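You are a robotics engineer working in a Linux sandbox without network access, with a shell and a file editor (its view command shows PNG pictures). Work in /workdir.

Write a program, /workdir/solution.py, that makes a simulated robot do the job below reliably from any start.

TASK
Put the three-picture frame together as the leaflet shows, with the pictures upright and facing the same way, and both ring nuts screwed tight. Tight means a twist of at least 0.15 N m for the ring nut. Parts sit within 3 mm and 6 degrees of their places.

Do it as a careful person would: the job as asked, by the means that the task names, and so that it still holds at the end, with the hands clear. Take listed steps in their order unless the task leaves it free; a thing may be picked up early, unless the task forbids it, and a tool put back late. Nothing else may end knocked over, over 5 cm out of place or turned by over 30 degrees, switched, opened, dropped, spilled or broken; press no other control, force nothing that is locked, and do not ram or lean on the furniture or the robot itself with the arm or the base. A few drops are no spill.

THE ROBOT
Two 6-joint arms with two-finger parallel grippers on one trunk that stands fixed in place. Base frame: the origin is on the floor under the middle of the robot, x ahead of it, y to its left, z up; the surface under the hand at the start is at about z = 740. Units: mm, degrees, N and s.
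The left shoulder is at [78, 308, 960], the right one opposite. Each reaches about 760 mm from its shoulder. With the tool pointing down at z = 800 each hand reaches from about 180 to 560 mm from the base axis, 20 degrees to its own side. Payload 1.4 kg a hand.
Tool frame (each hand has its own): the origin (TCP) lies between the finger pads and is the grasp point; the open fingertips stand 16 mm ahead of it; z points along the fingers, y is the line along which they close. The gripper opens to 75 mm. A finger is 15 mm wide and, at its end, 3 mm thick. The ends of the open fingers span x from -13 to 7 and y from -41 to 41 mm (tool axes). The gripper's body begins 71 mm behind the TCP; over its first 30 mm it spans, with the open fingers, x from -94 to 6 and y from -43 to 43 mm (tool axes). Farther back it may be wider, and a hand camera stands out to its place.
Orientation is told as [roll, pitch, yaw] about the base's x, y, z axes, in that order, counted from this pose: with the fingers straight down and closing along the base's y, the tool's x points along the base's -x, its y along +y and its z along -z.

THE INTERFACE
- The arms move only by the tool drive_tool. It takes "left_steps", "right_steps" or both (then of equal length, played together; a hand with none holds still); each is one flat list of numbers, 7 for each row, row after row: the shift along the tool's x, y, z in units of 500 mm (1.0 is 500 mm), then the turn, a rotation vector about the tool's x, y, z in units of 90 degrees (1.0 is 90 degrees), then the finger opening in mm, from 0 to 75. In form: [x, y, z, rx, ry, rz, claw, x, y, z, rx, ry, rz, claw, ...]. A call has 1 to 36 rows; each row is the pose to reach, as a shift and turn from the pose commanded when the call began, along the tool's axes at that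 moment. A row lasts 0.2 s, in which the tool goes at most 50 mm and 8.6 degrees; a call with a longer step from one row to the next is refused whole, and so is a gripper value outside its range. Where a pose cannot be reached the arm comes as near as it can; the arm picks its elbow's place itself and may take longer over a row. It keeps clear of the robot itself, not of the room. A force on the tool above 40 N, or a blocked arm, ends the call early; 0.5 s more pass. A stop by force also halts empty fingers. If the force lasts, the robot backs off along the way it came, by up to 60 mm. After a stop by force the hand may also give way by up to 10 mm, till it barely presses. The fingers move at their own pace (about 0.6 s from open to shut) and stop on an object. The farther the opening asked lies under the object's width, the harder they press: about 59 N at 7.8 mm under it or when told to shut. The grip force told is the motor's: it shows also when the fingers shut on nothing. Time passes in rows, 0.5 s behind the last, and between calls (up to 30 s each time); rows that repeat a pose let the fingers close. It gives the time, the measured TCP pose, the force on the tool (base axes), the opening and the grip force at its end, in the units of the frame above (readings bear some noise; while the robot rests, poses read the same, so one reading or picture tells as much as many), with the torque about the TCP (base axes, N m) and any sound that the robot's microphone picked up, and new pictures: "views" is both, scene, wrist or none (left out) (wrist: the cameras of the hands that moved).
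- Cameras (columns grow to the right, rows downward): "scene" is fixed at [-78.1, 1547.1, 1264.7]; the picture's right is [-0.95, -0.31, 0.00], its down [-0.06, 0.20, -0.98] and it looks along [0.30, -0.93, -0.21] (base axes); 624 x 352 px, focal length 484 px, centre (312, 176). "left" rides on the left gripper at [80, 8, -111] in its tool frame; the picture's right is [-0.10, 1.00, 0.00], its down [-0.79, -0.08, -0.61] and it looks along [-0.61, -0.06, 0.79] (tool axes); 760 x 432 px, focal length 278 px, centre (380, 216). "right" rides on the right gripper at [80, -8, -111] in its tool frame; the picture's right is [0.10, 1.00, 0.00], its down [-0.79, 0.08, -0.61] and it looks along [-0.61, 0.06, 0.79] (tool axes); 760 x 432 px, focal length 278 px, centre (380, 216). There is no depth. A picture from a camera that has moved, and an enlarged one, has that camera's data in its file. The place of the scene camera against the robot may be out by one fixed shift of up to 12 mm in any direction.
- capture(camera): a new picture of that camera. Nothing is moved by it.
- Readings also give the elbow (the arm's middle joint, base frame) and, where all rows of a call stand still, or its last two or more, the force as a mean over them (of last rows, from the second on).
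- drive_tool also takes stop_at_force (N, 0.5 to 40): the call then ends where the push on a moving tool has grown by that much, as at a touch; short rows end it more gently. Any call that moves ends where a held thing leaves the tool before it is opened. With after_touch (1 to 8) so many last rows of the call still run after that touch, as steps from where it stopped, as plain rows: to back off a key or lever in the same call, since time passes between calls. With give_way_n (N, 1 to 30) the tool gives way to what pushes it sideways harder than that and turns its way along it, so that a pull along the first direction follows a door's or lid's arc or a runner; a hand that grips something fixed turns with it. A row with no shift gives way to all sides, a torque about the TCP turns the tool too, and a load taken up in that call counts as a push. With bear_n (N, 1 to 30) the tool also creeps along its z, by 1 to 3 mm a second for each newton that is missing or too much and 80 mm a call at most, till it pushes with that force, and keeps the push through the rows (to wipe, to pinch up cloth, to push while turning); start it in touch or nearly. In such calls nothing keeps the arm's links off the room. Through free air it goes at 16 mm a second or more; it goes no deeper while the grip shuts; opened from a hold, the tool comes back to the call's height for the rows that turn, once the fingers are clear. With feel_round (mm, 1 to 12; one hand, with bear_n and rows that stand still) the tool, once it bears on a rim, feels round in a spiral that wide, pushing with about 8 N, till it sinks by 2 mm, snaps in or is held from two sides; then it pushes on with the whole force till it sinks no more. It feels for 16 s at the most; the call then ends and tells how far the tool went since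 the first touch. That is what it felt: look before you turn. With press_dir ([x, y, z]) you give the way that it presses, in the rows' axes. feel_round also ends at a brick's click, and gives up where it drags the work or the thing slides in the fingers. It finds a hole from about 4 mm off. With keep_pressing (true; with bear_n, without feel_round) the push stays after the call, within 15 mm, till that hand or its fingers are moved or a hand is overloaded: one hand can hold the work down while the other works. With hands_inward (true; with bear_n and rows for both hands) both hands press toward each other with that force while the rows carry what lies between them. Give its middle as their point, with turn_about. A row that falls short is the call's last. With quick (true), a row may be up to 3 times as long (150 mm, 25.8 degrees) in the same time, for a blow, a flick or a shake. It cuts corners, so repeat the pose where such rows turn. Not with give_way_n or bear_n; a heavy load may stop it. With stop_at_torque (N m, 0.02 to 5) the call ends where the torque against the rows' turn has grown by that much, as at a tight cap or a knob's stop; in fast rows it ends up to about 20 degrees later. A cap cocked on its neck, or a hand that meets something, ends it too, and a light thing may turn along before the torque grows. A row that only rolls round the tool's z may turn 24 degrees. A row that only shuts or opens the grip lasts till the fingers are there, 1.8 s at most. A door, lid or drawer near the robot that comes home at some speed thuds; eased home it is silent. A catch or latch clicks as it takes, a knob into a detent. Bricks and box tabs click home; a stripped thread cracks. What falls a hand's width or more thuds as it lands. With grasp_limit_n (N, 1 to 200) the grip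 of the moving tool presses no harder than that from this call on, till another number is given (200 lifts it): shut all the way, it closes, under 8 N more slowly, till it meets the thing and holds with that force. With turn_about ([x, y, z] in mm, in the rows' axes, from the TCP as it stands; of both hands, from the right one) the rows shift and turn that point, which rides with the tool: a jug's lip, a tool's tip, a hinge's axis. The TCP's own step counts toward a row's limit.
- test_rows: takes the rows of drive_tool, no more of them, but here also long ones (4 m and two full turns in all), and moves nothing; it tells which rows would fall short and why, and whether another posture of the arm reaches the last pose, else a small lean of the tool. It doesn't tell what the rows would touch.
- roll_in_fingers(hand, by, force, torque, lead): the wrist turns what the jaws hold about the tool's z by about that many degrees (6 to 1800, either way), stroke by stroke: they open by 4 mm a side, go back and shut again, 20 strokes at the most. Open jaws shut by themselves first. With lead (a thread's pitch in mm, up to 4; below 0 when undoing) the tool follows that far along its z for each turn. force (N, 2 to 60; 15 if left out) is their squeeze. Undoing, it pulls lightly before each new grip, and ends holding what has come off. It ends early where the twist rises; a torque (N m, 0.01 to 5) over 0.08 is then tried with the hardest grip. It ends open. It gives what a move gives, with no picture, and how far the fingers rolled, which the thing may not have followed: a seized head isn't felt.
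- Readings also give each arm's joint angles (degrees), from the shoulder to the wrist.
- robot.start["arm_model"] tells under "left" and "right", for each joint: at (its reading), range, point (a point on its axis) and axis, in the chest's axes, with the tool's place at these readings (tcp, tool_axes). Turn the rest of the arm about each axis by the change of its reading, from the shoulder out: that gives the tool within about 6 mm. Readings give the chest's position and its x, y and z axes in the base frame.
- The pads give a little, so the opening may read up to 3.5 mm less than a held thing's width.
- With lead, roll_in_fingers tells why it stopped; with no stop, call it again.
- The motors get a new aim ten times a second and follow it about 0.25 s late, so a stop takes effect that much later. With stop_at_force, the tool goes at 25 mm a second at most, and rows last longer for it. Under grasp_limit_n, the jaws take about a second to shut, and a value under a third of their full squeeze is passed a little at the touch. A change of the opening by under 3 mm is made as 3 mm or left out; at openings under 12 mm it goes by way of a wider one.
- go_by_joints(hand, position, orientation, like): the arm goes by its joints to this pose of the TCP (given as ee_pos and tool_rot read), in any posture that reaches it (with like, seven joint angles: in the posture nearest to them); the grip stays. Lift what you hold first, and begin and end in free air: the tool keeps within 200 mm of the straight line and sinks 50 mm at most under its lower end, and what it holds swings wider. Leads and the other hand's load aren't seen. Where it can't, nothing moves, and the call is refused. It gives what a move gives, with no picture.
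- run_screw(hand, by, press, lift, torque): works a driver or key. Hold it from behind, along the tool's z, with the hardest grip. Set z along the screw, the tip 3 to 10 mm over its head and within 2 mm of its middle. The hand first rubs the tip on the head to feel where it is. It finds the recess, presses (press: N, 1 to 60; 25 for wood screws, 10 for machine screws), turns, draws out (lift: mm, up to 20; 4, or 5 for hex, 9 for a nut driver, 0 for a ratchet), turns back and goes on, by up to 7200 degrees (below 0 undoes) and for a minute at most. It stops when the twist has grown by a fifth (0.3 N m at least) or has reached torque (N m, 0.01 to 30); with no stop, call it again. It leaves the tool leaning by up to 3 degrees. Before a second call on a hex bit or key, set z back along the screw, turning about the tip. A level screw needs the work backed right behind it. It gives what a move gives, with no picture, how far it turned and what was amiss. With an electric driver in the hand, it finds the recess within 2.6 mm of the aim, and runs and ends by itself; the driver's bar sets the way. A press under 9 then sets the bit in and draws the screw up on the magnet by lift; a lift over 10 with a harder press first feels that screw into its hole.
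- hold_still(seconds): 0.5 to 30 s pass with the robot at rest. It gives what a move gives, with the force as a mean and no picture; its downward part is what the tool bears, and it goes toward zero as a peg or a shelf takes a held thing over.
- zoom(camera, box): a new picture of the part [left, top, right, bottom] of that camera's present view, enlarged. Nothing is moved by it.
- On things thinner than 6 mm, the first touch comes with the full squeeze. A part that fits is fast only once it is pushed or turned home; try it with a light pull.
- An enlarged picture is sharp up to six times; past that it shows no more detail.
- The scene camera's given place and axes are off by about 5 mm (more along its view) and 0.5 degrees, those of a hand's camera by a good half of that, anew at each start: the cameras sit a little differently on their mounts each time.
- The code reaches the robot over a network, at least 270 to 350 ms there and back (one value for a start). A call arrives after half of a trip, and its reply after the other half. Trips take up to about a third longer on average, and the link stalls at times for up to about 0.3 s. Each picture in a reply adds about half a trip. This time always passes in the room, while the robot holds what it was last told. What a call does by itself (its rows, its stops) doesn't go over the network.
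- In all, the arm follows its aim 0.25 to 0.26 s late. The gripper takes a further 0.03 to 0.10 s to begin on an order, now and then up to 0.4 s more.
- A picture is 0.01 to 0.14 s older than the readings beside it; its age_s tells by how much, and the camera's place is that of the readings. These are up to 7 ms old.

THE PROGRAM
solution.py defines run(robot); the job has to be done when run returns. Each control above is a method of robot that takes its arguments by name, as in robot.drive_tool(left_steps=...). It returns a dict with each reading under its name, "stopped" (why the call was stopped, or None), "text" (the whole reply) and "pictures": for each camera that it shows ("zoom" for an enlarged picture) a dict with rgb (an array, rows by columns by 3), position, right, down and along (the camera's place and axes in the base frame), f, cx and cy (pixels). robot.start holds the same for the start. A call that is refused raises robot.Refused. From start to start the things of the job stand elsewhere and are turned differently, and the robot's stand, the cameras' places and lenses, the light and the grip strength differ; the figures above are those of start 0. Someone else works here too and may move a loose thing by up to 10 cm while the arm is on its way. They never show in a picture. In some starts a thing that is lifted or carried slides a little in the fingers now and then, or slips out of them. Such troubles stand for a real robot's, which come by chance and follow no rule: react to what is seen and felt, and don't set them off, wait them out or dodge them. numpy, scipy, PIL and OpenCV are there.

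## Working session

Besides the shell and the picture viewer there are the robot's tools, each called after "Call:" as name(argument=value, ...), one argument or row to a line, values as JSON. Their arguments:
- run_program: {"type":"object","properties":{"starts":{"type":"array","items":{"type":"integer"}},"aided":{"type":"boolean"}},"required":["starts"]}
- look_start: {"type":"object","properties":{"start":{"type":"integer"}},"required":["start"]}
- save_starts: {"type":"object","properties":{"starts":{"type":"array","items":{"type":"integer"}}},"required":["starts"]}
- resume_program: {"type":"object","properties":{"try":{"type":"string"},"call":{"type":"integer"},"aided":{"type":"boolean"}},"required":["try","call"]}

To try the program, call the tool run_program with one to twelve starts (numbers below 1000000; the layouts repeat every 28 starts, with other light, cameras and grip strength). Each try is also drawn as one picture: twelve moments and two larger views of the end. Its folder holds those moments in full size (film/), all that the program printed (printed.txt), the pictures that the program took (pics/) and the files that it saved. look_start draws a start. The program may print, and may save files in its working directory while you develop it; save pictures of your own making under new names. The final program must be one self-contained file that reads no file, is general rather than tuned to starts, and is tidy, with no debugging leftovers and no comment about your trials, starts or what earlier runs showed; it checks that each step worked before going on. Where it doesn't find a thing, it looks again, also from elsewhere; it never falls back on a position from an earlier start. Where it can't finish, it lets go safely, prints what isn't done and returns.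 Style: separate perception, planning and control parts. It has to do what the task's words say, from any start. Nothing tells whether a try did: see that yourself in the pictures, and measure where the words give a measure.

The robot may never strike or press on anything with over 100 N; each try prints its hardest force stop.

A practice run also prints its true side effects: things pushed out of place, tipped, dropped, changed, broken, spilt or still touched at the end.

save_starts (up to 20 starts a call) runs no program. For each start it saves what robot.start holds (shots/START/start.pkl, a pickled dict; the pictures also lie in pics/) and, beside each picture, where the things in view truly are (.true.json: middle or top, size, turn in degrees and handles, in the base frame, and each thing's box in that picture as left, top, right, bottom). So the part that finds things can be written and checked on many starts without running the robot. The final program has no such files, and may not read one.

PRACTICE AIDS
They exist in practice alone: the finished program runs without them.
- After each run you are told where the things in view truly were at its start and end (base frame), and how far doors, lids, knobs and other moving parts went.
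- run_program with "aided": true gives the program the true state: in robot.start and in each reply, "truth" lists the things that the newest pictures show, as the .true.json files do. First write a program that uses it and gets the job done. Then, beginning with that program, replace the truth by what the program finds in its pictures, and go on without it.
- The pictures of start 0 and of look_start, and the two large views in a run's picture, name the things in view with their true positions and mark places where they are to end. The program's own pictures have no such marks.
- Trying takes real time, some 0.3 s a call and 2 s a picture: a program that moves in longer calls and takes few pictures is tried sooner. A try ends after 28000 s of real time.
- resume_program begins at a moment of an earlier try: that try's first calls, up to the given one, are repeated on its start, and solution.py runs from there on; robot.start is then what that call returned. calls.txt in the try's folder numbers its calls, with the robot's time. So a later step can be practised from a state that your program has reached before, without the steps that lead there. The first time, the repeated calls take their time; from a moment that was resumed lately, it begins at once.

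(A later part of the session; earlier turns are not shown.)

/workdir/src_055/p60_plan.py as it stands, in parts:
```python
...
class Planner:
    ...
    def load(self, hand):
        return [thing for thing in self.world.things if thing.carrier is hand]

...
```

```bash
cd /workdir && cat src/p80_skills.py src/p99_run.py
```

```text
# ======================================================================================================================
# Control: skills
# ======================================================================================================================

Lookout = namedtuple("Lookout", "hand joints")
SHUT = 1.5
# Where one try after another is aimed, in units of the tolerance, in case the pictures mislead a little.
DITHER = 1.3 * np.array([(0, 0), (0, 0), (0, 0), (1, 0), (-1, 0), (0, 1), (0, -1), (0, 0)])


def sparing_step(J, miss):
    """The step that mends most of a miss with the fewest joints, since each joint that moves adds its own error."""
    count = J.shape[1]
    masks = lattice(*[(0, 1)] * count)[1:]
    steps = np.array([-np.linalg.solve((J * mask).T @ (J * mask) + 0.05 * np.eye(count), (J * mask).T @ miss) for mask in masks])
    return np.clip(steps[np.argmin(np.linalg.norm(miss + steps @ J.T, axis=1) + 0.3 * masks.sum(1))], -3, 3)


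class Worker:
    """Looks at things, takes them, carries them and lowers them into places."""

    def __init__(self, robot):
        self.world = Map()
        self.link, self.planner = Link(robot, self.world), Planner(self.world)
        self.left, self.right = self.hands = tuple(self.world.hands.values())
        self.arms = {hand: Arm(self.link, hand) for hand in self.hands}
        self.eyes = {hand: Eye(self.link, hand) for hand in self.hands}
        self.move, self.home, self.taken, self.shunned = None, None, None, []

    def other(self, hand):
        return self.left if hand is self.right else self.right

    def go(self, hand, q):
        self.arms[hand].follow(self.planner.route(hand, q))

    def park(self, hand):
        q = joints_for(hand.side, shift(260, -430 * SENSE[hand.side], 1000) @ FINGERS_DOWN)
        if np.abs(q - hand.joints).max() > 3:
            self.go(hand, q)

    def calibrate(self, hand):
        """Finds where the camera sits on the hand, from the fingers that it sees."""
        for opening in (30, 48):
            self.arms[hand].set_jaws(opening)
            shot = self.eyes[hand].shoot(apply(hand.pose, [(0, -opening / 2, 5), (0, opening / 2, 5)]))
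            self.eyes[hand].fit(shot, hand, finger_shape(hand.opening))

    def look(self, hand, thing, *others, frame=None, margin=10.0):
        """Fits a thing, and others with it, in the closest picture of it (or of the points `frame`) that the camera
        gives from where it is. Returns the share of its outline that is there; nought unless it was found, along
        with one of the others at least."""
        shot = self.eyes[hand].shoot(apply(thing.pose, thing.kind.balls[:, :3]) if frame is None else frame, margin)
        around = [self.eyes[hand].fit(shot, body).found for body in others]
        fit = self.eyes[hand].fit(shot, thing)
        return fit.support * (fit.found and (any(around) or not others))

    def look_from(self, lookouts, frames, thing, *others, margin=10.0):
        """The same for several frames from each lookout; a lookout without joint angles is where its hand is."""
        def way(lookout):
            return 0 if lookout.joints is None else np.abs(lookout.joints - lookout.hand.joints).max()

        found = []
        for lookout in sorted(lookouts, key=way):
            if way(lookout) > 3:
                self.go(*lookout)
            found.append(any([self.look(lookout.hand, thing, *others, frame=frame, margin=margin) for frame in frames]))
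        return found

    def approach(self, hand, thing, grip):
        """Brings the open fingers around a thing; returns by how much they miss the grip."""
        arm = self.arms[hand]

        def tool(back=0.0):
            return stance(thing) @ grip.tool @ shift(z=-back)

        self.park(self.other(hand))
        arm.set_jaws(grip.opening, 1)
        self.go(hand, hand.joints_for(tool(45)))
        self.shunned.append(tool())
        least = 0.68 if thing.kind is HEAD else 0.5     # half of a rail's outline fits any long edge
        if self.look(hand, thing, margin=15) < least:
            self.world.loosen(thing, spread([3] * 3, [3] * 3))
            if self.look(hand, thing, margin=25) < least:
                raise Trouble(f"the {thing.kind.name} is not where it was")
        room = min((grip.opening - grip.width) / 2 - 1.5, 3.0)
        for tries in range(7):
            arm.glide(tool(22), pace=8, learn=0.7)
            self.look(hand, thing)
            note('  near', offset(tool(22), hand.pose))
            if abs(offset(hand.pose, tool(22))[1]) < room + 0.08 * tries:
                break
            arm.glide(tool(40), pace=10, learn=0)
        arm.glide(shift(z=-grip.sink) @ tool(), pace=7, learn=0)
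        high = (hand.pose - tool())[2, 3]
        if 1.7 < high < 5:
            arm.dip((high + grip.sink) / (hand.pose - hand.tool_at(hand.joints + np.eye(6)[1]))[2, 3])
            note('  lower', high, (hand.pose - tool())[2, 3])
        return offset(tool(), hand.pose)

    def take(self, hand, thing, grip):
        arm, miss = self.arms[hand], self.approach(hand, thing, grip)
        if miss[2] < -4.5:
            note('take', thing.kind.name, hand.side, 'miss', miss)
            raise Trouble(f"the fingers do not get around the {thing.kind.name}")
        for rider in self.world.things:
            if rider.carrier is thing:
                self.world.hand_over(rider, None)
        self.home, self.taken = thing.pose, hand.pose
        tool = inv(thing.pose) @ stance(thing) @ grip.tool @ nudge(miss * (1, 0, 1, 0, 1, 0))
        arm.set_jaws(0, 2)
        note('take', thing.kind.name, hand.side, 'miss', miss, 'width', hand.opening)
        if grip.width == RING_WIDTH and 2.5 < hand.opening < 5:     # the ring has rolled, and is held by its faces
            tool = turn(2, 90) @ tool
        elif not max(grip.width - 5, SHUT) < hand.opening < grip.width + 1.5:
            raise Trouble(f"the {thing.kind.name} is not in the fingers")
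        doubt = spread(2, 1, 2, 5, 8, 5) if thing.kind is NUT else spread(1, 0.3, 1, 0.4, 1.5, 0.4)
        self.world.put(thing, inv(tool), recast(doubt, tool), hand)
        arm.glide(shift(z=25) @ hand.pose, pace=8, learn=0)
        self.check_hold(thing)
        self.shunned.pop()

    def drag(self, nut, grips):
        """Hooks the fingertips into the ring of a lying nut that is hard to grip, and draws it into the open."""
        hand, hook, way = self.planner.best_drag(nut, grips)
        arm = self.arms[hand]
        self.park(self.other(hand))
        arm.set_jaws(0, 1)
        self.go(hand, hand.joints_for(shift(z=35) @ stance(nut) @ hook.tool))
        for height in (22, 16, -hook.sink):
            if not self.look(hand, nut, margin=15) and height > 20:
                raise Trouble("the ring nut is not where it was")
            arm.glide(shift(z=height) @ stance(nut) @ hook.tool, learn=0.7 * (height > 0))
            note('  hook', height, hand.pose[:3, 3] - (stance(nut) @ hook.tool)[:3, 3])
        arm.glide(pose(way) @ shift(z=-hook.sink) @ stance(nut) @ hook.tool, pace=4, learn=0)
        note('  dragged', way, hand.pose[:3, 3] - (stance(nut) @ hook.tool)[:3, 3])
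        self.world.put(nut, pose(way) @ nut.pose, spread([10] * 3, [30] * 3))
        arm.glide(shift(z=35) @ hand.pose, pace=8, learn=0)
        arm.set_jaws(WIDEST, 1)

    def check_hold(self, thing, *others, lookouts=(), frames=(None,)):
        """Looks at a thing in the fingers, where it may have slid."""
        if thing.carrier.opening < SHUT:
            raise Trouble(f"the {thing.kind.name} has slipped out of the fingers")
        for slide, margin in ((spread(0.3, 0.05, 0.3, 0.1, 0.5, 0.1), 10), (spread(4, 0.3, 4, 1, 8, 1), 25)):
            self.world.loosen(thing, recast(slide, inv(thing.place)))
            found = self.look_from(lookouts or [Lookout(thing.carrier, None)], frames, thing, *others, margin=margin)
            if all(found):
                break
        if not any(found):
            raise Trouble(f"the {thing.kind.name} is not seen where it should be")

    def carry(self, thing, place):
        self.go(thing.carrier, thing.carrier.joints_for(place @ inv(thing.place)))

    def let_go(self, thing, opening):
        hand = thing.carrier
        self.world.hand_over(thing, None)
        self.world.loosen(thing, spread([1] * 3, [1] * 3))
        self.arms[hand].set_jaws(opening, 3)
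        self.arms[hand].glide(hand.pose @ shift(z=-40), pace=10, learn=0)

    def put_down(self, thing, place, opening):
        """Lowers a thing till it is stopped, and tries a little to the side where that happens too early."""
        arm = self.arms[thing.carrier]
        self.carry(thing, shift(z=20) @ place)
        for aside in 2 * DITHER[2:7]:
            if aside.any():
                arm.glide(shift(z=10) @ thing.carrier.pose, shift(*aside, 20) @ place @ inv(thing.place), learn=0)
            with suppress(Trouble):
                self.check_hold(thing)
            for depth in (5, 9, 13):
                arm.glide(shift(*aside, -depth) @ place @ inv(thing.place), pace=4, learn=0)
                note('put down', depth, thing.pose[:3, 3] - place[:3, 3])
                if thing.pose[2, 3] - place[2, 3] > 2.5 - depth:
                    break
            if thing.pose[2, 3] - place[2, 3] < 6:
                break
        self.let_go(thing, opening)

    def put_back(self, thing, opening):
        """Lets go of a thing with the hand just where it took it, however the thing lies in the fingers."""
        hand = thing.carrier
        self.world.put(thing, inv(self.taken) @ self.home, np.eye(6), hand)
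        self.carry(thing, shift(z=20) @ self.home)
        self.arms[hand].glide(self.taken, pace=4, learn=0)
        self.let_go(thing, opening)

    def fetch(self, thing, grips, goals, spots=()):
        """Gets a thing into a hand in such a way that it can be brought to one of the goals."""
        for _ in range(5):
            if thing.carrier is None:
                self.move = move = self.planner.next_move(thing, grips, goals, spots, self.shunned)
                note('move', thing.kind.name, '%.2f' % move.cost, move.hand.side, 'lean %.0f' % (180 - tilt_of(move.grip.tool)), move.grip.width, move.place[:3, 3], move.final)
                if not np.isfinite(move.cost):
                    break
                self.take(move.hand, thing, move.grip)
            if self.move.final:
                costs = [np.abs(offset(stack([goal])[0], self.move.place)).max() / 300 for goal in goals]
                return self.move._replace(place=self.planner.easiest(thing, self.move.grip, goals, costs))
            turns, spots = np.arange(-30, 31, 10), [spot for spot in spots if np.abs(offset(spot, self.move.place)).max() > 5]
            places = pose(self.move.place[:3, 3]) @ turn(2, turns) @ pose(R=self.move.place[:3, :3])
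            self.put_down(thing, self.planner.easiest(thing, self.move.grip, places, np.abs(turns) / 15), self.move.grip.opening)
            self.world.loosen(thing, spread([1] * 3, [2] * 3))
            self.look(self.move.hand, thing)
        raise Trouble(f"no way was found to take the {thing.kind.name}")

    def held(self):
        """The thing that is in the fingers, if any. One that has slipped out is taken off the map."""
        thing = next((thing for thing in self.world.things if isinstance(thing.carrier, Hand)), None)
        if thing and thing.carrier.opening < SHUT:
            self.world.remove(thing)
            return None
        return thing

    def caught(self, thing):
        """Whether a held thing is still among others, so that it would drag them along."""
        return self.planner.clearance(thing.pose[None], thing.kind.balls, [thing])[0] < 0

    def draw_clear(self, hand):
        """Takes a hand straight up, till it is clear of everything along with what it holds."""
        poses = shift(z=np.arange(0.0, 121, 10)) @ hand.pose
        poses = poses[np.minimum.accumulate(np.isfinite(hand.joints_for(poses)).all(1))]
        clear = np.flatnonzero(self.planner.room(hand, hand.joints_for(poses)) > 15) if len(poses) else []
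        if len(poses) > 1 and 0 not in clear:
            self.arms[hand].glide(poses[clear[0] if len(clear) else -1], pace=8, learn=0)

    def aim(self, thing, base, place, points, look, within, height=8.0):
        """Hovers a held thing over its pose `place` on `base`, such that a dip of the shoulder brings its `points`
        `within` so many mm (along x and y) of where they are then. `look()` brings the map up to date.
        Returns the degrees of dip for each mm, and the height that the thing hovers at."""
        hand = thing.carrier
        arm, joints = self.arms[hand], [0, 1, 2, 5][:2 + len(points)]

        def misses(q):
            now, lower = (apply(inv(base.pose) @ hand.tool_at(q + dip * np.eye(6)[1]) @ thing.place, points) for dip in (0, 1))
            away = now - apply(place, points)
            aside = (away - (lower - now) * away[:, 2:] / (lower - now)[:, 2:])[:, :2]
            return np.r_[(aside / within).ravel(), (away[:, 2].min() - height) / 3], (now - lower)[:, 2].mean()

        def askew():
            now = inv(base.pose) @ thing.pose
            return np.abs(offset(place, now)[3:]).max() > 2.5 or np.ptp(apply(now, points)[:, 2]) > 6

        for trims in range(24):
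            if trims == 0 or askew():
                arm.glide(*(base.pose @ shift(z=np.array([height + 10, height + 2])) @ place @ inv(thing.place)),
                          about=apply(thing.place, points).mean(0), learn=0.7)
                note('  level', offset(base.pose @ place, thing.pose)[3:], arm.centre)
            else:
                miss = misses(hand.joints)[0]
                J = np.array([misses(hand.joints + 0.1 * np.eye(6)[k])[0] - miss for k in joints]).T / 0.1
                arm.trim(np.eye(6)[joints].T @ sparing_step(J, miss))
            if trims == 0 or trims % 5 == 4 or np.abs(misses(hand.joints)[0]).max() < 1 + 0.06 * trims:
                look()
            miss, sink = misses(hand.joints)
            note('  aim', trims, miss[:-1].reshape(-1, 2).ravel() * np.tile(within, len(points)), 'h %.1f' % (height + 3 * miss[-1]), offset(base.pose @ place, thing.pose)[3:])
            if np.abs(miss).max() < 1 + 0.06 * trims and not askew():
                return 1 / sink, height + 3 * miss[-1]
        raise Trouble(f"the {thing.kind.name} cannot be brought over its place")

    def peck(self, thing, base, place, points, look, within, depth, tries=0):
        """Aims, and dips to `depth` mm below the place. Returns the degrees of dip for each mm."""
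        rate, height = self.aim(thing, base, shift(*DITHER[tries] * within) @ place, points, look, within)
        self.arms[thing.carrier].dip(rate * (height + depth))
        note('  PECK c%d' % CALLS[0], *(apply(inv(base.pose) @ thing.pose, points) - apply(place, points)))
        return rate

    def lower(self, thing, base, places, about=(0, 0, 0), pace=4.0):
        self.arms[thing.carrier].glide(*(base.pose @ stack(places) @ inv(thing.place)), about=apply(thing.place, about), pace=pace, learn=0)
def run(robot):
    job = Assembly(robot)
    steps = job.steps()
    while steps and job.attempt(steps[0][1]):
        step_done(job, steps[0][0])
        steps.pop(0)
    job.leave()
    print("Not done: " + "; ".join(name for name, _ in steps) + "." if steps else "The frame is put together.")
```

```bash
cd /workdir && cat src/p85_survey.py src/p61_grips.py; ls runs/055_start156 | head -40; sed -n 595,640p runs/055_start156/calls.txt | cut -c1-200
```

```text
# ======================================================================================================================
# Control: taking stock of the table
# ======================================================================================================================

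class Surveyor(Worker):
    """Looks over the table, from one outlook after another, till all things of the job are on the map."""
    STOCK = {FOOT: 1, LEAFLET: 1, HEAD: 1, POST: 4, CARD: 3, TRAY: 2, NUT: 2}
    # For the left hand, and mirrored for the right one: the TCP's place, its forward lean and its yaw.
    OUTLOOKS = (((330, 90, 1010, 18, -10), (300, 340, 1020, 12, 0), (350, 280, 1000, 28, 0)),
                ((420, 200, 960, 15, -20), (280, 430, 980, 25, -15), (430, 300, 960, 20, 0)),
                ((270, 200, 990, 0, 0), (360, 20, 980, 10, -25), (300, 480, 1000, 10, 20), (400, 420, 980, 30, 10)))

    def __init__(self, robot):
        super().__init__(robot)
        self.strayed, self.bar, self.fallen = set(), 0.0, []

    def every(self, kind):
        return [thing for thing in self.world.things if thing.kind is kind]

    def missing(self):
        return [kind for kind, count in self.STOCK.items() if len(self.every(kind)) < count]

    def loose(self, kind):
        """The things of a kind that are not yet part of the frame."""
        return [thing for thing in self.every(kind) if not isinstance(thing.carrier, Thing)]

    def survey(self):
        """Forgets what stands on the table, apart from the frame, and finds it anew. Poor fits and fallen parts are
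        taken only after the first outlooks have shown nothing better."""
        for thing in [thing for thing in self.world.things if thing.carrier is None and thing.kind not in (FOOT, HOLDER)]:
            self.world.remove(thing)
        self.shunned, self.strayed = self.shunned[-6:], set(self.hands)
        for outlooks, self.bar, self.fallen in zip(self.OUTLOOKS, (0.75, 0.7, 0.0), ([], FALLEN, FALLEN)):
            for hand in self.hands:
                for x, y, z, lean, yaw in outlooks:
                    if self.missing() or outlooks is self.OUTLOOKS[0]:
                        side = -SENSE[hand.side]
                        self.go(hand, joints_for(hand.side, shift(x, side * y, z) @ turn(2, side * yaw) @ turn(1, -lean) @ FINGERS_DOWN))
                        self.scan(hand)
                self.park(hand)
        self.strayed.clear()
        for thing in self.loose(POST) + self.loose(CARD) + self.loose(HEAD):
            if tilt_of(thing.pose) < 45:
                self.world.rests(thing, (0, 0, 0), self.floor_under(thing), 0.5)

    def floor_under(self, thing):
        return TABLE + 5 * any(np.all(np.abs(apply(inv(tray.pose), thing.pose[:3, 3])[:2]) < (160, 100)) for tray in self.every(TRAY))

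    def inspect(self, thing):
        """Finds a small thing anew from close by, along with what is around it."""
        point = apply(thing.pose, thing.kind.middle)
        hand = self.left if point[1] > 0 else self.right
        self.park(self.other(hand))
        self.world.remove(thing)
        known = self.every(thing.kind)
        for wanted in ((0.5, 0, -1), (0.4, 0.7, -1), (0.4, -0.7, -1)):
            self.go(hand, self.planner.viewpoint(hand, point, 260, wanted, 50))
            self.scan(hand)
            if self.every(thing.kind) != known:
                return self.every(thing.kind)[-1]
        raise Trouble(f"the {thing.kind.name} is not where it was")

    def scan(self, hand):
        """Checks the large things that are known in the hand's whole picture, and looks for the missing ones.
        The foot rail comes first, since all else is placed against it."""
        shot = self.eyes[hand].shoot()
        overview = Overview(shot, hand.camera)
        if hand in self.strayed:
            if not (self.orient(hand, overview) if self.every(FOOT) else self.seek(hand, overview, CLUES[FOOT])):
                return
            self.strayed.remove(hand)
        for thing in [thing for kind in (FOOT, HEAD, POST, TRAY, LEAFLET) for thing in self.every(kind) if kind is not POST or thing.carrier is None]:
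            if np.linalg.norm(thing.pose[:3, 3] - hand.camera[:3, 3]) < Overview.RANGE:
                self.eyes[hand].fit(shot, thing)
        for clue in [*CLUES.values(), *self.fallen]:
            self.seek(hand, overview, clue)

    def orient(self, hand, overview):
        """Ties a hand to the frame, though either of them may be far from where the map has it, and though the frame
        may have tipped in its holder."""
        foot, clue, memory = self.every(FOOT)[0], CLUES[FOOT], self.world.memory()
        parts = [thing for kind in (HEAD, FOOT, POST) for thing in self.every(kind) if foot in (thing, thing.carrier)]

        def trial(ground, lean):
            self.world.recall(memory)
            if lean:
                tipped = shift(z=0.3 * abs(lean) - 20) @ turn(1, lean) @ shift(z=20)
                self.world.put(foot, tipped, spread(1.5, 0.5, 1, 0.3, 2.5, 0.3), foot.carrier)
            if ground is not None:
                if foot.carrier:
                    self.world.loosen(foot.carrier, spread(60, 60, 0, 0, 0, 15))
                self.world.glimpsed(foot, hand, ground @ clue.rests[0], 1.3 * clue.step, clue.spin)
            fits = [self.eyes[hand].fit(overview.shot, part) for part in parts]
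            note('ORIENT', hand.side, ground is not None and ground[:2, 3], lean, *['%.2f/%d' % (fit.support, fit.pieces) for fit in fits], 'tilt %.1f' % tilt_of(foot.place))
            share = sum(fit.support * fit.pieces for fit in fits) / (sum(fit.pieces for fit in fits) + 4)
            return share * any(fit.found for fit in fits) - 0.05 * (ground is not None or lean != 0)

        guesses = [(None, lean) for lean in ((0, -5, 5, -10, 10) if parts[0].kind is HEAD else (0,))]
        grounds, scores = [], [trial(*guess) for guess in guesses]
        while len(grounds) < 3 and max(scores) < 0.72:
            self.world.recall(memory)
            ground = overview.guess(clue, hand.camera, self.world.blockers(hand)[:2], grounds)
            if ground is None:
                break
            grounds.append(ground)
            guesses.append((ground, 0))
            scores.append(trial(ground, 0))
        self.world.recall(memory)
        return max(scores) > 0.6 and trial(*guesses[np.argmax(scores)]) > 0.6

    def seek(self, hand, overview, clue):
        """Looks closely at the likely places for things of a kind; tells whether all of them are known then."""
        tried = []
        while clue.kind in self.missing() and len(tried) < 8:
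            ground = self.guess(hand, overview, clue, tried)
            if ground is None:
                break
            tried.append(ground)
            self.discover(hand, clue, ground)
        return clue.kind not in self.missing()

    def guess(self, hand, overview, clue, tried):
        """The likeliest place for a thing that is neither tried nor taken by a known thing."""
        back, base = inv(hand.camera), next(iter(self.every(clue.base)), None)
        if base:
            known = self.every(clue.kind)
        else:
            known = [thing for thing in self.world.things
                     if thing.kind not in (TRAY, PEG) and (clue.kind is NUT or thing.carrier not in self.every(TRAY))]
        blockers = self.world.blockers(hand)[:2] + [(back @ thing.pose, thing.kind.bounds, 3.0) for thing in known]
        taken = tried + [thing.pose for thing in self.every(TRAY) if clue.kind is TRAY]
        return overview.guess(clue, hand.camera, blockers, taken, base)

    def suppose(self, hand, clue, ground, rest):
        """Puts a thing on the map as it was glimpsed, with the holder, collar or stand that it comes in."""
        doubt = spread(1000, 1000, clue.give, clue.sway, clue.sway, 300)
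        thing = self.world.add(clue.kind, ground @ rest, recast(doubt, inv(rest)))
        self.world.glimpsed(thing, hand, thing.pose, 1.3 * clue.step, clue.spin)
        if clue.kind in SUPPORTS and tilt_of(rest) < 45:
            self.world.add(SUPPORTS[clue.kind], np.eye(4), 1e-4 * np.eye(6), thing)
        return thing

    def discover(self, hand, clue, ground):
        """Looks closely at a place where a thing may be, and keeps the thing on the map if its outline is there."""
        eye, kind, fits = self.eyes[hand], clue.kind, []
        shot = eye.shoot(np.concatenate([apply(ground @ rest, corners_of(box)) for rest in clue.rests for box in kind.bounds]))
        for rest in clue.rests:
            thing = self.suppose(hand, clue, ground, rest)
            fits.append(eye.trial(shot, thing))
            self.world.remove(thing)
        fit, rest = max(zip(fits, clue.rests), key=lambda pair: pair[0].found * pair[0].support * pair[0].pieces / (pair[0].pieces + 10))
        note_discovery(hand, kind, shot, ground, fit, fits, hand.camera @ fit.seen @ inv(rest), self.world.blockers(hand))
        if fit.found and fit.support > max(clue.support, self.bar) and fit.pieces >= clue.pieces:
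            turned = yaw_of(inv(ground) @ hand.camera @ fit.seen @ inv(rest))
            thing = self.suppose(hand, clue, ground @ turn(2, turned), rest)
            self.world.saw(thing, hand, fit, kind.shape.error)
            if kind is CARD:
                thing.hue = art_hue(shot, fit.seen)
            if kind is TRAY:
                for fixture, place in LEFT_FIXTURES if thing.pose[1, 3] > 0 else RIGHT_FIXTURES:
                    self.world.add(fixture, turn(2, 180 * (thing.pose[0, 0] < 0)) @ place, 1e-4 * np.eye(6), thing)


def grip_at(point, frame, lean, bite=0.0):
    """The tool's pose with its fingers `lean` degrees off the frame's -z, and `point` `bite` mm ahead of the TCP."""
    return pose(point) @ frame @ turn(1, -lean) @ FINGERS_DOWN @ shift(z=-bite)


def post_grips(beside_rod):
    """Grips across the grooves, across the faces and, shallow enough to stay in front of a rod, on the near flange."""
    by_grooves = [Grip(grip_at((0, 0, 70), turn(2, yaw), lean), 17.9, 42, (lean - 15) ** 2 / 4000 + 0.4 * (lean < 0), final=not beside_rod)
                  for yaw in (0, 180) for lean in range(-30, 51, 10)]
    by_faces = [Grip(grip_at((0, 0, 70), turn(2, yaw), lean), 20.0, 42, 0.1 + (lean - 5) ** 2 / 2500 + 0.4 * (lean < 0), final=lean >= 0)
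                for yaw in (90, 270) for lean in range(-30, 51, 10)]
    by_flange = [Grip(grip_at((0, 0, 74), turn(2, yaw) @ shift(x=-back), lean), 17.9, 42, 0.1 + (lean - 30) ** 2 / 4000, brush=(FOOT,))
                 for yaw in (0, 180) for lean, back in ((35, 19), (45, 17), (55, 17))]
    return by_grooves + by_faces + by_flange * beside_rod


def lying_post_grips():
    """Fingertip grips on a post that lies; those near its top that lean little can stand it up."""
    return [Grip(grip_at((0, 0, z), turn(2, yaw), lean, 11) @ turn(2, spin), 20.0 if yaw % 180 else 17.9, 30, 0.0, 1.0, lean < 70)
            for yaw in range(0, 360, 90) for z, lean, spin in ((66, 50, 0), (66, 65, 0), (55, 80, 0), (43, 90, 0), (30, 115, 0),
                                                                 (55, 65, 180), (43, 90, 180), (30, 105, 180))]


def card_grips():
    """Grips across the edges and, for where those are out of reach, across the faces."""
    return ([Grip(grip_at((0, 0, 60), np.eye(4), lean, 8), 70.0, WIDEST, (lean - 25) ** 2 / 5000) for lean in range(10, 61, 5)]
            + [Grip(grip_at((0, 0, 60), turn(2, yaw) @ shift(x=along), lean, 8), 5.0, 30, 1.2 + (lean - 20) ** 2 / 5000 + (along / 60) ** 2)
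               for yaw in (90, 270) for along in (0, -12, -22) for lean in range(10, 56, 5)])


def head_grips():
    """Grips across the rail; the narrower and the higher ones are for a rail that lies next to a rim."""
    return [Grip(grip_at((0, 0, z), turn(2, yaw) @ shift(x=along), lean, 9.7 + lean / 10), 34.0, opening,
                 cost + (lean - 20) ** 2 / 5000 + (along / 40) ** 2)
            for z, opening, cost in ((8, 56, 0), (8, 46, 0.25), (13.5, 46, 0.9))
            for yaw in (90, 270) for along in (0, -15, -30, -45) for lean in range(0, 41, 5)]


def lying_tool(point, frame, lean, width, height):
    """The tool's pose on a point of a nut that lies as LYING tells, with the lowest fingertip this high."""
    tool = grip_at(apply(LYING, point), frame, lean, 10)
    tips = apply(tool, gripper_balls(width + 6)[:, :3])
    lowest = tips[np.abs(tips[:, 2] - tips[:, 2].min()) < 0.5].mean(0)
    aside = (apply(LYING, point) - lowest) @ frame[:3, 0] * frame[:3, 0] * (1, 1, 0) * min(abs(lean) / 30, 1) * (0.6 if lean > 0 else 0.3)
    return inv(LYING) @ pose(aside) @ shift(z=height - lowest[2]) @ tool


def lying_nut_grips():
    """Grips across the barrel, the higher ones for a nut next to a rim, and across the edges of the ring."""
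    grips = [Grip(lying_tool(RING, turn(2, 0), -32, RING_WIDTH, 0.7), RING_WIDTH, 42, 0.15, 1.5)]
    for yaw, skew, lean, roll in itertools.product((0, 180), (-15, 0, 15), (-12, 0, 15, 30, 42), (-30, -15, 0, 15, 30)):
        frame, width = turn(2, yaw + skew) @ turn(0, roll), BARREL_WIDTH + abs(skew) / 8
        cost = (lean ** 2 + 3 * roll ** 2 + 4 * skew ** 2) / 12000 + 0.9 * (abs(roll) > 20)
        grips.append(Grip(lying_tool((0, 0, 6), frame, lean, BARREL_WIDTH, 1.5 - abs(roll) // 30 / 2), width, width + 10, cost, 0.0, skew == 0 and abs(roll) < 20))
        if abs(roll) < 20:
            grips.append(Grip(lying_tool((0, 0, 6), frame, lean, BARREL_WIDTH, 6.5 - 0.1 * abs(roll)), width, width + 10, cost + 0.7, 1.5, False))
        if roll == 0:
            grips.append(Grip(lying_tool(RING, frame, lean, RING_WIDTH, 0.7), RING_WIDTH, 34, cost + 0.15, 1.5, False))
    return grips


def ring_hooks():
    """The shut hand with its lowest fingertip in the ring of a lying nut."""
    hooks = []
    for yaw, lean, roll in itertools.product(range(0, 360, 15), (15, 30, 42, 55), (-60, 0, 60)):
        tool = turn(2, yaw) @ turn(1, -lean) @ turn(2, roll) @ FINGERS_DOWN
        tips = apply(tool, lattice((-5, 7), (-3, 3), 16))
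        lowest = np.r_[tips[tips[:, 2] < tips[:, 2].min() + 5, :2].mean(0), tips[:, 2].min()]
        tool = inv(LYING) @ pose(apply(LYING, RING) * (1, 1, 0) - lowest) @ tool
        hooks.append(Grip(tool, 0.0, 0, ((lean - 30) ** 2 + roll ** 2 / 4) / 3000, 1.0, False))
    return hooks


def standing_nut_grips():
    return [turning_grip(yaw, lean) for yaw in (0, 70, 90, 110, 180, 250, 270, 290) for lean in (10, 20, 30, 40)]


def turning_grip(yaw, lean):
    """A grip from above on an upright nut: on its barrel, or at a yaw of 0 or 180 on the edges of its ring."""
    return Grip(grip_at((0, 0, 7), turn(2, yaw), lean, 16), BARREL_WIDTH if yaw % 180 else RING_WIDTH, 44, lean ** 2 / 8000 + 0.1 * (yaw % 180 == 0))


c111.pkl
c157.pkl
c202.pkl
c248.pkl
c296.pkl
c344.pkl
c390.pkl
c450.pkl
c495.pkl
c574.pkl
c79.pkl
calls.txt
film
film.png
log.pkl
notes.txt
pics
printed.txt
solution.py
views.pkl
595 1194.2 s drive_tool
596 1198.5 s drive_tool
597 1198.9 s zoom
598 1200.7 s drive_tool
599 1201.0 s zoom
600 1202.8 s drive_tool
601 1204.3 s drive_tool
602 1205.9 s drive_tool
603 1206.2 s zoom
604 1214.3 s drive_tool
605 1219.2 s drive_tool
606 1219.6 s capture
607 1220.3 s capture
608 1222.5 s drive_tool
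609 1223.6 s go_by_joints
610 1225.0 s drive_tool
611 1226.7 s drive_tool
612 1231.5 s drive_tool
613 1237.0 s drive_tool
614 1241.3 s drive_tool
615 1241.7 s capture
616 1242.3 s zoom
617 1245.3 s drive_tool
618 1245.7 s capture
619 1246.4 s zoom
620 1248.3 s drive_tool
621 1248.6 s capture
622 1249.2 s zoom
623 1251.2 s drive_tool
624 1252.6 s drive_tool
625 1257.2 s drive_tool
626 1261.5 s drive_tool
627 1261.8 s capture
628 1262.4 s zoom
629 1265.4 s drive_tool
630 1265.7 s capture
631 1266.5 s zoom
632 1268.6 s drive_tool
633 1269.0 s capture
634 1269.4 s zoom
635 1271.3 s drive_tool
636 1272.8 s drive_tool
637 1277.3 s drive_tool
638 1281.5 s drive_tool
639 1282.0 s capture
640 1282.6 s zoom
```

```bash
cd /workdir && python3 - <<'E'
import pickle, numpy as np
L=pickle.load(open('runs/055_start156/log.pkl','rb'))
print(type(L), len(L))
for e in L[-40:]:
    print({k:(np.round(v,0).tolist() if hasattr(v,'__len__') and not isinstance(v,str) else v) for k,v in e.items() if k not in ('M',)})
E
```

```text
<class 'list'> 391
{'call': 638, 'side': 'right', 'cmd': [[-1.0, -0.0, 1.0, 400.0], [0.0, 1.0, 0.0, -18.0], [-1.0, 0.0, -1.0, 984.0], [0.0, 0.0, 0.0, 1.0]], 'q': [35.0, 7.0, 104.0, 26.0, 88.0, 34.0], 'F': [2.0, 1.0, 2.0], 'w': 40.2, 'g': 0.0, 't': 1281.5}
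{'call': 641, 'side': 'right', 'cmd': [[-1.0, 0.0, 1.0, 388.0], [1.0, 1.0, 0.0, 16.0], [-1.0, 0.0, -1.0, 993.0], [0.0, 0.0, 0.0, 1.0]], 'q': [48.0, 11.0, 98.0, 35.0, 114.0, 68.0], 'F': [-0.0, -3.0, 0.0], 'w': 40.2, 'g': 0.1, 't': 1285.7}
{'call': 644, 'side': 'right', 'cmd': [[-1.0, 0.0, 1.0, 393.0], [1.0, 1.0, 0.0, 14.0], [-1.0, 0.0, -1.0, 992.0], [0.0, 0.0, 0.0, 1.0]], 'q': [47.0, 11.0, 98.0, 35.0, 114.0, 68.0], 'F': [-2.0, -2.0, -1.0], 'w': 40.2, 'g': 0.0, 't': 1288.8}
{'call': 647, 'side': 'left', 'cmd': [[-1.0, -0.0, 0.0, 258.0], [-0.0, 1.0, 0.0, 432.0], [-0.0, 0.0, -1.0, 1004.0], [0.0, 0.0, 0.0, 1.0]], 'q': [-29.0, 0.0, 98.0, 81.0, 90.0, -28.0], 'F': [0.0, 1.0, -0.0], 'w': 28.5, 'g': 0.1, 't': 1291.6}
{'call': 648, 'side': 'right', 'cmd': [[-1.0, 0.0, 1.0, 393.0], [1.0, 1.0, 0.0, 14.0], [-1.0, 0.0, -1.0, 992.0], [0.0, 0.0, 0.0, 1.0]], 'q': [47.0, 11.0, 98.0, 35.0, 114.0, 68.0], 'F': [-2.0, -1.0, -1.0], 'w': 40.2, 'g': 0.1, 't': 1293.0}
{'call': 649, 'side': 'right', 'cmd': [[-1.0, 0.0, -0.0, 256.0], [0.0, 1.0, 0.0, -429.0], [0.0, 0.0, -1.0, 1000.0], [0.0, 0.0, 0.0, 1.0]], 'q': [-28.0, 1.0, 99.0, 80.0, 90.0, -28.0], 'F': [2.0, -0.0, 1.0], 'w': 40.2, 'g': 0.0, 't': 1297.5}
{'call': 650, 'side': 'right', 'cmd': [[-1.0, -0.0, 1.0, 399.0], [0.0, 1.0, 0.0, -19.0], [-1.0, 0.0, -1.0, 984.0], [0.0, 0.0, 0.0, 1.0]], 'q': [35.0, 7.0, 105.0, 26.0, 88.0, 34.0], 'F': [-1.0, -2.0, -0.0], 'w': 40.2, 'g': 0.1, 't': 1301.8}
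{'call': 653, 'side': 'right', 'cmd': [[-1.0, 0.0, 1.0, 388.0], [1.0, 1.0, 0.0, 15.0], [-1.0, 0.0, -1.0, 993.0], [0.0, 0.0, 0.0, 1.0]], 'q': [48.0, 11.0, 98.0, 35.0, 115.0, 68.0], 'F': [-2.0, -4.0, -3.0], 'w': 40.2, 'g': 0.1, 't': 1305.8}
{'call': 656, 'side': 'right', 'cmd': [[-1.0, 0.0, 1.0, 392.0], [1.0, 1.0, 0.0, 14.0], [-1.0, 0.0, -1.0, 992.0], [0.0, 0.0, 0.0, 1.0]], 'q': [47.0, 11.0, 98.0, 35.0, 114.0, 68.0], 'F': [-4.0, -3.0, -2.0], 'w': 40.2, 'g': 0.0, 't': 1308.9}
{'call': 659, 'side': 'left', 'cmd': [[-1.0, -0.0, 0.0, 258.0], [-0.0, 1.0, 0.0, 432.0], [-0.0, 0.0, -1.0, 1004.0], [0.0, 0.0, 0.0, 1.0]], 'q': [-29.0, 0.0, 98.0, 81.0, 90.0, -28.0], 'F': [0.0, -0.0, -0.0], 'w': 28.5, 'g': 0.0, 't': 1311.6}
{'call': 660, 'side': 'right', 'cmd': [[-1.0, 0.0, 1.0, 392.0], [1.0, 1.0, 0.0, 14.0], [-1.0, 0.0, -1.0, 992.0], [0.0, 0.0, 0.0, 1.0]], 'q': [47.0, 11.0, 98.0, 35.0, 114.0, 68.0], 'F': [-2.0, -2.0, -1.0], 'w': 40.2, 'g': 0.2, 't': 1313.1}
{'call': 661, 'side': 'right', 'cmd': [[-1.0, 0.0, -0.0, 256.0], [0.0, 1.0, 0.0, -429.0], [0.0, 0.0, -1.0, 1000.0], [0.0, 0.0, 0.0, 1.0]], 'q': [-28.0, 1.0, 99.0, 80.0, 90.0, -28.0], 'F': [3.0, -1.0, 2.0], 'w': 40.2, 'g': 0.0, 't': 1317.5}
{'call': 662, 'side': 'right', 'cmd': [[-1.0, -0.0, 1.0, 399.0], [0.0, 1.0, 0.0, -19.0], [-1.0, 0.0, -1.0, 986.0], [0.0, 0.0, 0.0, 1.0]], 'q': [35.0, 7.0, 105.0, 25.0, 88.0, 34.0], 'F': [-2.0, -1.0, 0.0], 'w': 40.2, 'g': 0.0, 't': 1321.8}
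{'call': 665, 'side': 'right', 'cmd': [[-1.0, 0.0, 1.0, 387.0], [1.0, 1.0, 0.0, 16.0], [-1.0, 0.0, -1.0, 994.0], [0.0, 0.0, 0.0, 1.0]], 'q': [48.0, 11.0, 98.0, 35.0, 114.0, 68.0], 'F': [-2.0, -5.0, -2.0], 'w': 40.2, 'g': 0.2, 't': 1325.8}
{'call': 668, 'side': 'right', 'cmd': [[-1.0, 0.0, 1.0, 393.0], [1.0, 1.0, 0.0, 15.0], [-1.0, 0.0, -1.0, 994.0], [0.0, 0.0, 0.0, 1.0]], 'q': [47.0, 11.0, 97.0, 34.0, 114.0, 68.0], 'F': [-1.0, -2.0, -0.0], 'w': 40.2, 'g': 0.0, 't': 1328.8}
{'call': 671, 'side': 'left', 'cmd': [[-1.0, -0.0, 0.0, 258.0], [-0.0, 1.0, 0.0, 432.0], [-0.0, 0.0, -1.0, 1004.0], [0.0, 0.0, 0.0, 1.0]], 'q': [-29.0, 0.0, 98.0, 81.0, 90.0, -28.0], 'F': [-0.0, 1.0, -1.0], 'w': 28.5, 'g': 0.1, 't': 1331.5}
{'call': 672, 'side': 'right', 'cmd': [[-1.0, 0.0, 1.0, 393.0], [1.0, 1.0, 0.0, 15.0], [-1.0, 0.0, -1.0, 994.0], [0.0, 0.0, 0.0, 1.0]], 'q': [47.0, 11.0, 97.0, 34.0, 114.0, 68.0], 'F': [-1.0, -2.0, 0.0], 'w': 40.2, 'g': 0.1, 't': 1332.9}
{'call': 673, 'side': 'right', 'cmd': [[-1.0, 0.0, -0.0, 256.0], [0.0, 1.0, 0.0, -429.0], [0.0, 0.0, -1.0, 1001.0], [0.0, 0.0, 0.0, 1.0]], 'q': [-28.0, 1.0, 99.0, 80.0, 90.0, -28.0], 'F': [3.0, -0.0, 1.0], 'w': 40.2, 'g': 0.1, 't': 1337.4}
{'call': 674, 'side': 'right', 'cmd': [[-1.0, -0.0, 1.0, 398.0], [0.0, 1.0, 0.0, -19.0], [-1.0, 0.0, -1.0, 986.0], [0.0, 0.0, 0.0, 1.0]], 'q': [35.0, 6.0, 105.0, 25.0, 88.0, 34.0], 'F': [2.0, -0.0, 2.0], 'w': 40.2, 'g': 0.0, 't': 1341.7}
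{'call': 677, 'side': 'right', 'cmd': [[-1.0, 0.0, 1.0, 385.0], [1.0, 1.0, 0.0, 15.0], [-1.0, 0.0, -1.0, 994.0], [0.0, 0.0, 0.0, 1.0]], 'q': [48.0, 11.0, 98.0, 35.0, 115.0, 68.0], 'F': [-2.0, -2.0, -3.0], 'w': 40.2, 'g': 0.1, 't': 1345.8}
{'call': 680, 'side': 'right', 'cmd': [[-1.0, 0.0, 1.0, 392.0], [1.0, 1.0, 0.0, 15.0], [-1.0, 0.0, -1.0, 994.0], [0.0, 0.0, 0.0, 1.0]], 'q': [48.0, 11.0, 98.0, 35.0, 114.0, 68.0], 'F': [-2.0, -3.0, -1.0], 'w': 40.2, 'g': 0.1, 't': 1348.8}
{'call': 683, 'side': 'left', 'cmd': [[-1.0, -0.0, 0.0, 258.0], [-0.0, 1.0, 0.0, 432.0], [-0.0, 0.0, -1.0, 1004.0], [0.0, 0.0, 0.0, 1.0]], 'q': [-29.0, 0.0, 98.0, 81.0, 90.0, -28.0], 'F': [1.0, -0.0, -0.0], 'w': 28.5, 'g': 0.0, 't': 1351.8}
{'call': 684, 'side': 'right', 'cmd': [[-1.0, 0.0, 1.0, 392.0], [1.0, 1.0, 0.0, 15.0], [-1.0, 0.0, -1.0, 994.0], [0.0, 0.0, 0.0, 1.0]], 'q': [47.0, 11.0, 98.0, 35.0, 114.0, 68.0], 'F': [-2.0, -2.0, -1.0], 'w': 40.2, 'g': 0.0, 't': 1353.2}
{'call': 685, 'side': 'right', 'cmd': [[-1.0, 0.0, -0.0, 256.0], [0.0, 1.0, 0.0, -429.0], [0.0, 0.0, -1.0, 1001.0], [0.0, 0.0, 0.0, 1.0]], 'q': [-28.0, 1.0, 99.0, 80.0, 90.0, -28.0], 'F': [3.0, 0.0, 1.0], 'w': 40.2, 'g': 0.0, 't': 1357.7}
{'call': 686, 'side': 'right', 'cmd': [[-1.0, -0.0, 1.0, 398.0], [0.0, 1.0, 0.0, -19.0], [-1.0, 0.0, -1.0, 986.0], [0.0, 0.0, 0.0, 1.0]], 'q': [36.0, 6.0, 105.0, 25.0, 88.0, 34.0], 'F': [2.0, 0.0, 3.0], 'w': 40.2, 'g': 0.1, 't': 1362.0}
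{'call': 689, 'side': 'right', 'cmd': [[-1.0, 0.0, 1.0, 387.0], [1.0, 1.0, 0.0, 15.0], [-1.0, 0.0, -1.0, 991.0], [0.0, 0.0, 0.0, 1.0]], 'q': [48.0, 11.0, 98.0, 35.0, 114.0, 68.0], 'F': [-1.0, -2.0, -2.0], 'w': 40.2, 'g': 0.1, 't': 1365.9}
{'call': 692, 'side': 'right', 'cmd': [[-1.0, 0.0, 1.0, 393.0], [1.0, 1.0, 0.0, 15.0], [-1.0, 0.0, -1.0, 993.0], [0.0, 0.0, 0.0, 1.0]], 'q': [47.0, 11.0, 98.0, 35.0, 114.0, 68.0], 'F': [-2.0, -2.0, -1.0], 'w': 40.2, 'g': 0.0, 't': 1369.0}
{'call': 695, 'side': 'left', 'cmd': [[-1.0, -0.0, 0.0, 258.0], [-0.0, 1.0, 0.0, 432.0], [-0.0, 0.0, -1.0, 1004.0], [0.0, 0.0, 0.0, 1.0]], 'q': [-29.0, 0.0, 98.0, 81.0, 90.0, -28.0], 'F': [-0.0, 0.0, -1.0], 'w': 28.5, 'g': 0.0, 't': 1371.7}
{'call': 696, 'side': 'right', 'cmd': [[-1.0, 0.0, 1.0, 393.0], [1.0, 1.0, 0.0, 15.0], [-1.0, 0.0, -1.0, 993.0], [0.0, 0.0, 0.0, 1.0]], 'q': [47.0, 11.0, 98.0, 35.0, 114.0, 68.0], 'F': [-3.0, -2.0, -1.0], 'w': 40.2, 'g': 0.0, 't': 1373.2}
{'call': 697, 'side': 'right', 'cmd': [[-1.0, 0.0, -0.0, 256.0], [0.0, 1.0, 0.0, -429.0], [0.0, 0.0, -1.0, 1001.0], [0.0, 0.0, 0.0, 1.0]], 'q': [-28.0, 1.0, 99.0, 80.0, 90.0, -28.0], 'F': [2.0, 0.0, 1.0], 'w': 40.2, 'g': 0.1, 't': 1377.7}
{'call': 698, 'side': 'right', 'cmd': [[-1.0, -0.0, 1.0, 398.0], [0.0, 1.0, 0.0, -19.0], [-1.0, 0.0, -1.0, 986.0], [0.0, 0.0, 0.0, 1.0]], 'q': [35.0, 6.0, 105.0, 25.0, 88.0, 34.0], 'F': [1.0, -0.0, 2.0], 'w': 40.2, 'g': 0.2, 't': 1381.9}
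{'call': 701, 'side': 'right', 'cmd': [[-1.0, 0.0, 1.0, 385.0], [1.0, 1.0, 0.0, 15.0], [-1.0, 0.0, -1.0, 994.0], [0.0, 0.0, 0.0, 1.0]], 'q': [48.0, 10.0, 98.0, 35.0, 114.0, 68.0], 'F': [-1.0, -3.0, -1.0], 'w': 40.2, 'g': 0.1, 't': 1386.0}
{'call': 704, 'side': 'right', 'cmd': [[-1.0, 0.0, 1.0, 392.0], [1.0, 1.0, 0.0, 15.0], [-1.0, 0.0, -1.0, 993.0], [0.0, 0.0, 0.0, 1.0]], 'q': [48.0, 11.0, 98.0, 34.0, 114.0, 68.0], 'F': [-2.0, -1.0, -0.0], 'w': 40.2, 'g': 0.0, 't': 1388.8}
{'call': 707, 'side': 'left', 'cmd': [[-1.0, -0.0, 0.0, 258.0], [-0.0, 1.0, 0.0, 432.0], [-0.0, 0.0, -1.0, 1004.0], [0.0, 0.0, 0.0, 1.0]], 'q': [-29.0, 0.0, 98.0, 81.0, 90.0, -28.0], 'F': [0.0, -0.0, -1.0], 'w': 28.5, 'g': 0.1, 't': 1391.6}
{'call': 708, 'side': 'right', 'cmd': [[-1.0, 0.0, 1.0, 392.0], [1.0, 1.0, 0.0, 15.0], [-1.0, 0.0, -1.0, 993.0], [0.0, 0.0, 0.0, 1.0]], 'q': [48.0, 11.0, 98.0, 34.0, 114.0, 68.0], 'F': [-2.0, -2.0, -2.0], 'w': 40.2, 'g': 0.0, 't': 1393.1}
{'call': 709, 'side': 'right', 'cmd': [[-1.0, 0.0, -0.0, 256.0], [0.0, 1.0, 0.0, -429.0], [0.0, 0.0, -1.0, 1001.0], [0.0, 0.0, 0.0, 1.0]], 'q': [-28.0, 1.0, 99.0, 80.0, 90.0, -28.0], 'F': [3.0, -0.0, 3.0], 'w': 40.2, 'g': 0.1, 't': 1397.5}
{'call': 710, 'side': 'right', 'cmd': [[-1.0, -0.0, 1.0, 398.0], [0.0, 1.0, 0.0, -19.0], [-1.0, 0.0, -1.0, 987.0], [0.0, 0.0, 0.0, 1.0]], 'q': [36.0, 6.0, 105.0, 26.0, 88.0, 34.0], 'F': [-2.0, -2.0, 0.0], 'w': 40.2, 'g': 0.1, 't': 1401.8}
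{'call': 713, 'side': 'right', 'cmd': [[-1.0, 0.0, 1.0, 387.0], [1.0, 1.0, 0.0, 15.0], [-1.0, 0.0, -1.0, 992.0], [0.0, 0.0, 0.0, 1.0]], 'q': [48.0, 10.0, 99.0, 34.0, 114.0, 68.0], 'F': [-1.0, -4.0, -2.0], 'w': 40.2, 'g': 0.1, 't': 1405.8}
{'call': 716, 'side': 'right', 'cmd': [[-1.0, 0.0, 1.0, 391.0], [1.0, 1.0, 0.0, 14.0], [-1.0, 0.0, -1.0, 992.0], [0.0, 0.0, 0.0, 1.0]], 'q': [48.0, 11.0, 98.0, 34.0, 114.0, 68.0], 'F': [-3.0, -2.0, -2.0], 'w': 40.2, 'g': 0.1, 't': 1408.9}
{'call': 719, 'side': 'right', 'cmd': [[-1.0, 0.0, -0.0, 257.0], [0.0, 1.0, 0.0, -429.0], [0.0, 0.0, -1.0, 1001.0], [0.0, 0.0, 0.0, 1.0]], 'q': [-28.0, 1.0, 99.0, 80.0, 90.0, -28.0], 'F': [2.0, 2.0, -0.0], 'w': 40.2, 'g': 0.1, 't': 1414.7}
```

```bash
cd /workdir && W=170 ./nt 055_start180 | grep -n -B14 -A14 'TROUBLE' | cut -c1-190 | head -120
```

```text
252-   drag 270 left 0.69 1.77 0.00 54.95
253-   drag 270 right inf 1.77 0.00 14.89
254-   drag 300 left 0.77 1.74 0.00 54.92
255-   drag 300 right inf 1.74 0.00 14.89
256-   drag 330 left 0.94 3.15 0.00 54.90
257-   drag 330 right inf 3.15 0.00 14.89
258-  hook 22 [-0.02 1.18 22.27]
259-  hook 16 [0.36 1.00 15.84]
260-  hook -1.00 [3.23 -0.35 2.84]
261-  dragged [-47.63 27.50 0.00] [-44.05 26.55 -0.58]
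262-D v528 l ring nut score 0.48  sup [0.84 0.84 0.84] 48 at 610,64 tilt 31 dz -3 true 7
263-move ring nut 1.49 left lean 129 17.88 [514.31 235.82 756.31] False
264-  near [-0.89 0.05 -0.75 0.25 0.08 0.03]
265-take ring nut left miss [-0.39 0.71 0.15 -0.08 0.00 -0.34] width 14.70
266:TROUBLE c585 the left arm cannot reach
267:TROUBLE c588 the left arm cannot reach
268-put down 5 [2.33 0.63 0.34]
269-ORIENT left False 0 0.80/42 0.77/35 0.00/0 0.00/0 0.71/4 0.70/9 tilt 0.0
270-ORIENT left False -5 0.80/36 0.77/35 0.00/0 0.00/0 0.74/4 0.70/9 tilt 0.1
271-ORIENT left False 5 0.80/42 0.87/28 0.00/0 0.00/0 0.77/5 0.71/9 tilt 0.7
272-ORIENT left False -10 0.78/32 0.76/32 0.00/0 0.00/0 0.00/0 0.66/8 tilt 1.3
273-ORIENT left False 10 0.79/44 0.87/30 0.00/0 0.00/0 0.77/5 0.71/9 tilt 0.9
274-ORIENT left False 0 0.80/42 0.77/35 0.00/0 0.00/0 0.71/4 0.70/9 tilt 0.0
275-D v573 l leaflet score 0.67  sup [0.99] 13 at 840,-100 tilt 1 dz 0 
276-D v574 l tray score 0.74  sup [0.99] 29 at 510,230 tilt 0 dz -1 true 22
277-D v575 l ring nut score 0.89  sup [0.91 0.90 0.89] 44 at 613,220 tilt 0 dz -2 true 4
278-ORIENT right False 0 0.85/39 0.97/30 0.00/0 0.00/0 0.98/6 0.00/0 tilt 0.0
279-ORIENT right False -5 0.86/34 0.97/31 0.00/0 0.00/0 0.00/0 0.00/0 tilt 0.4
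280-ORIENT right False 5 0.86/40 0.97/30 0.97/5 0.00/0 0.98/6 0.00/0 tilt 0.2
281-ORIENT right False -10 0.88/30 0.97/30 0.00/0 0.00/0 0.00/0 0.00/0 tilt 1.4
```

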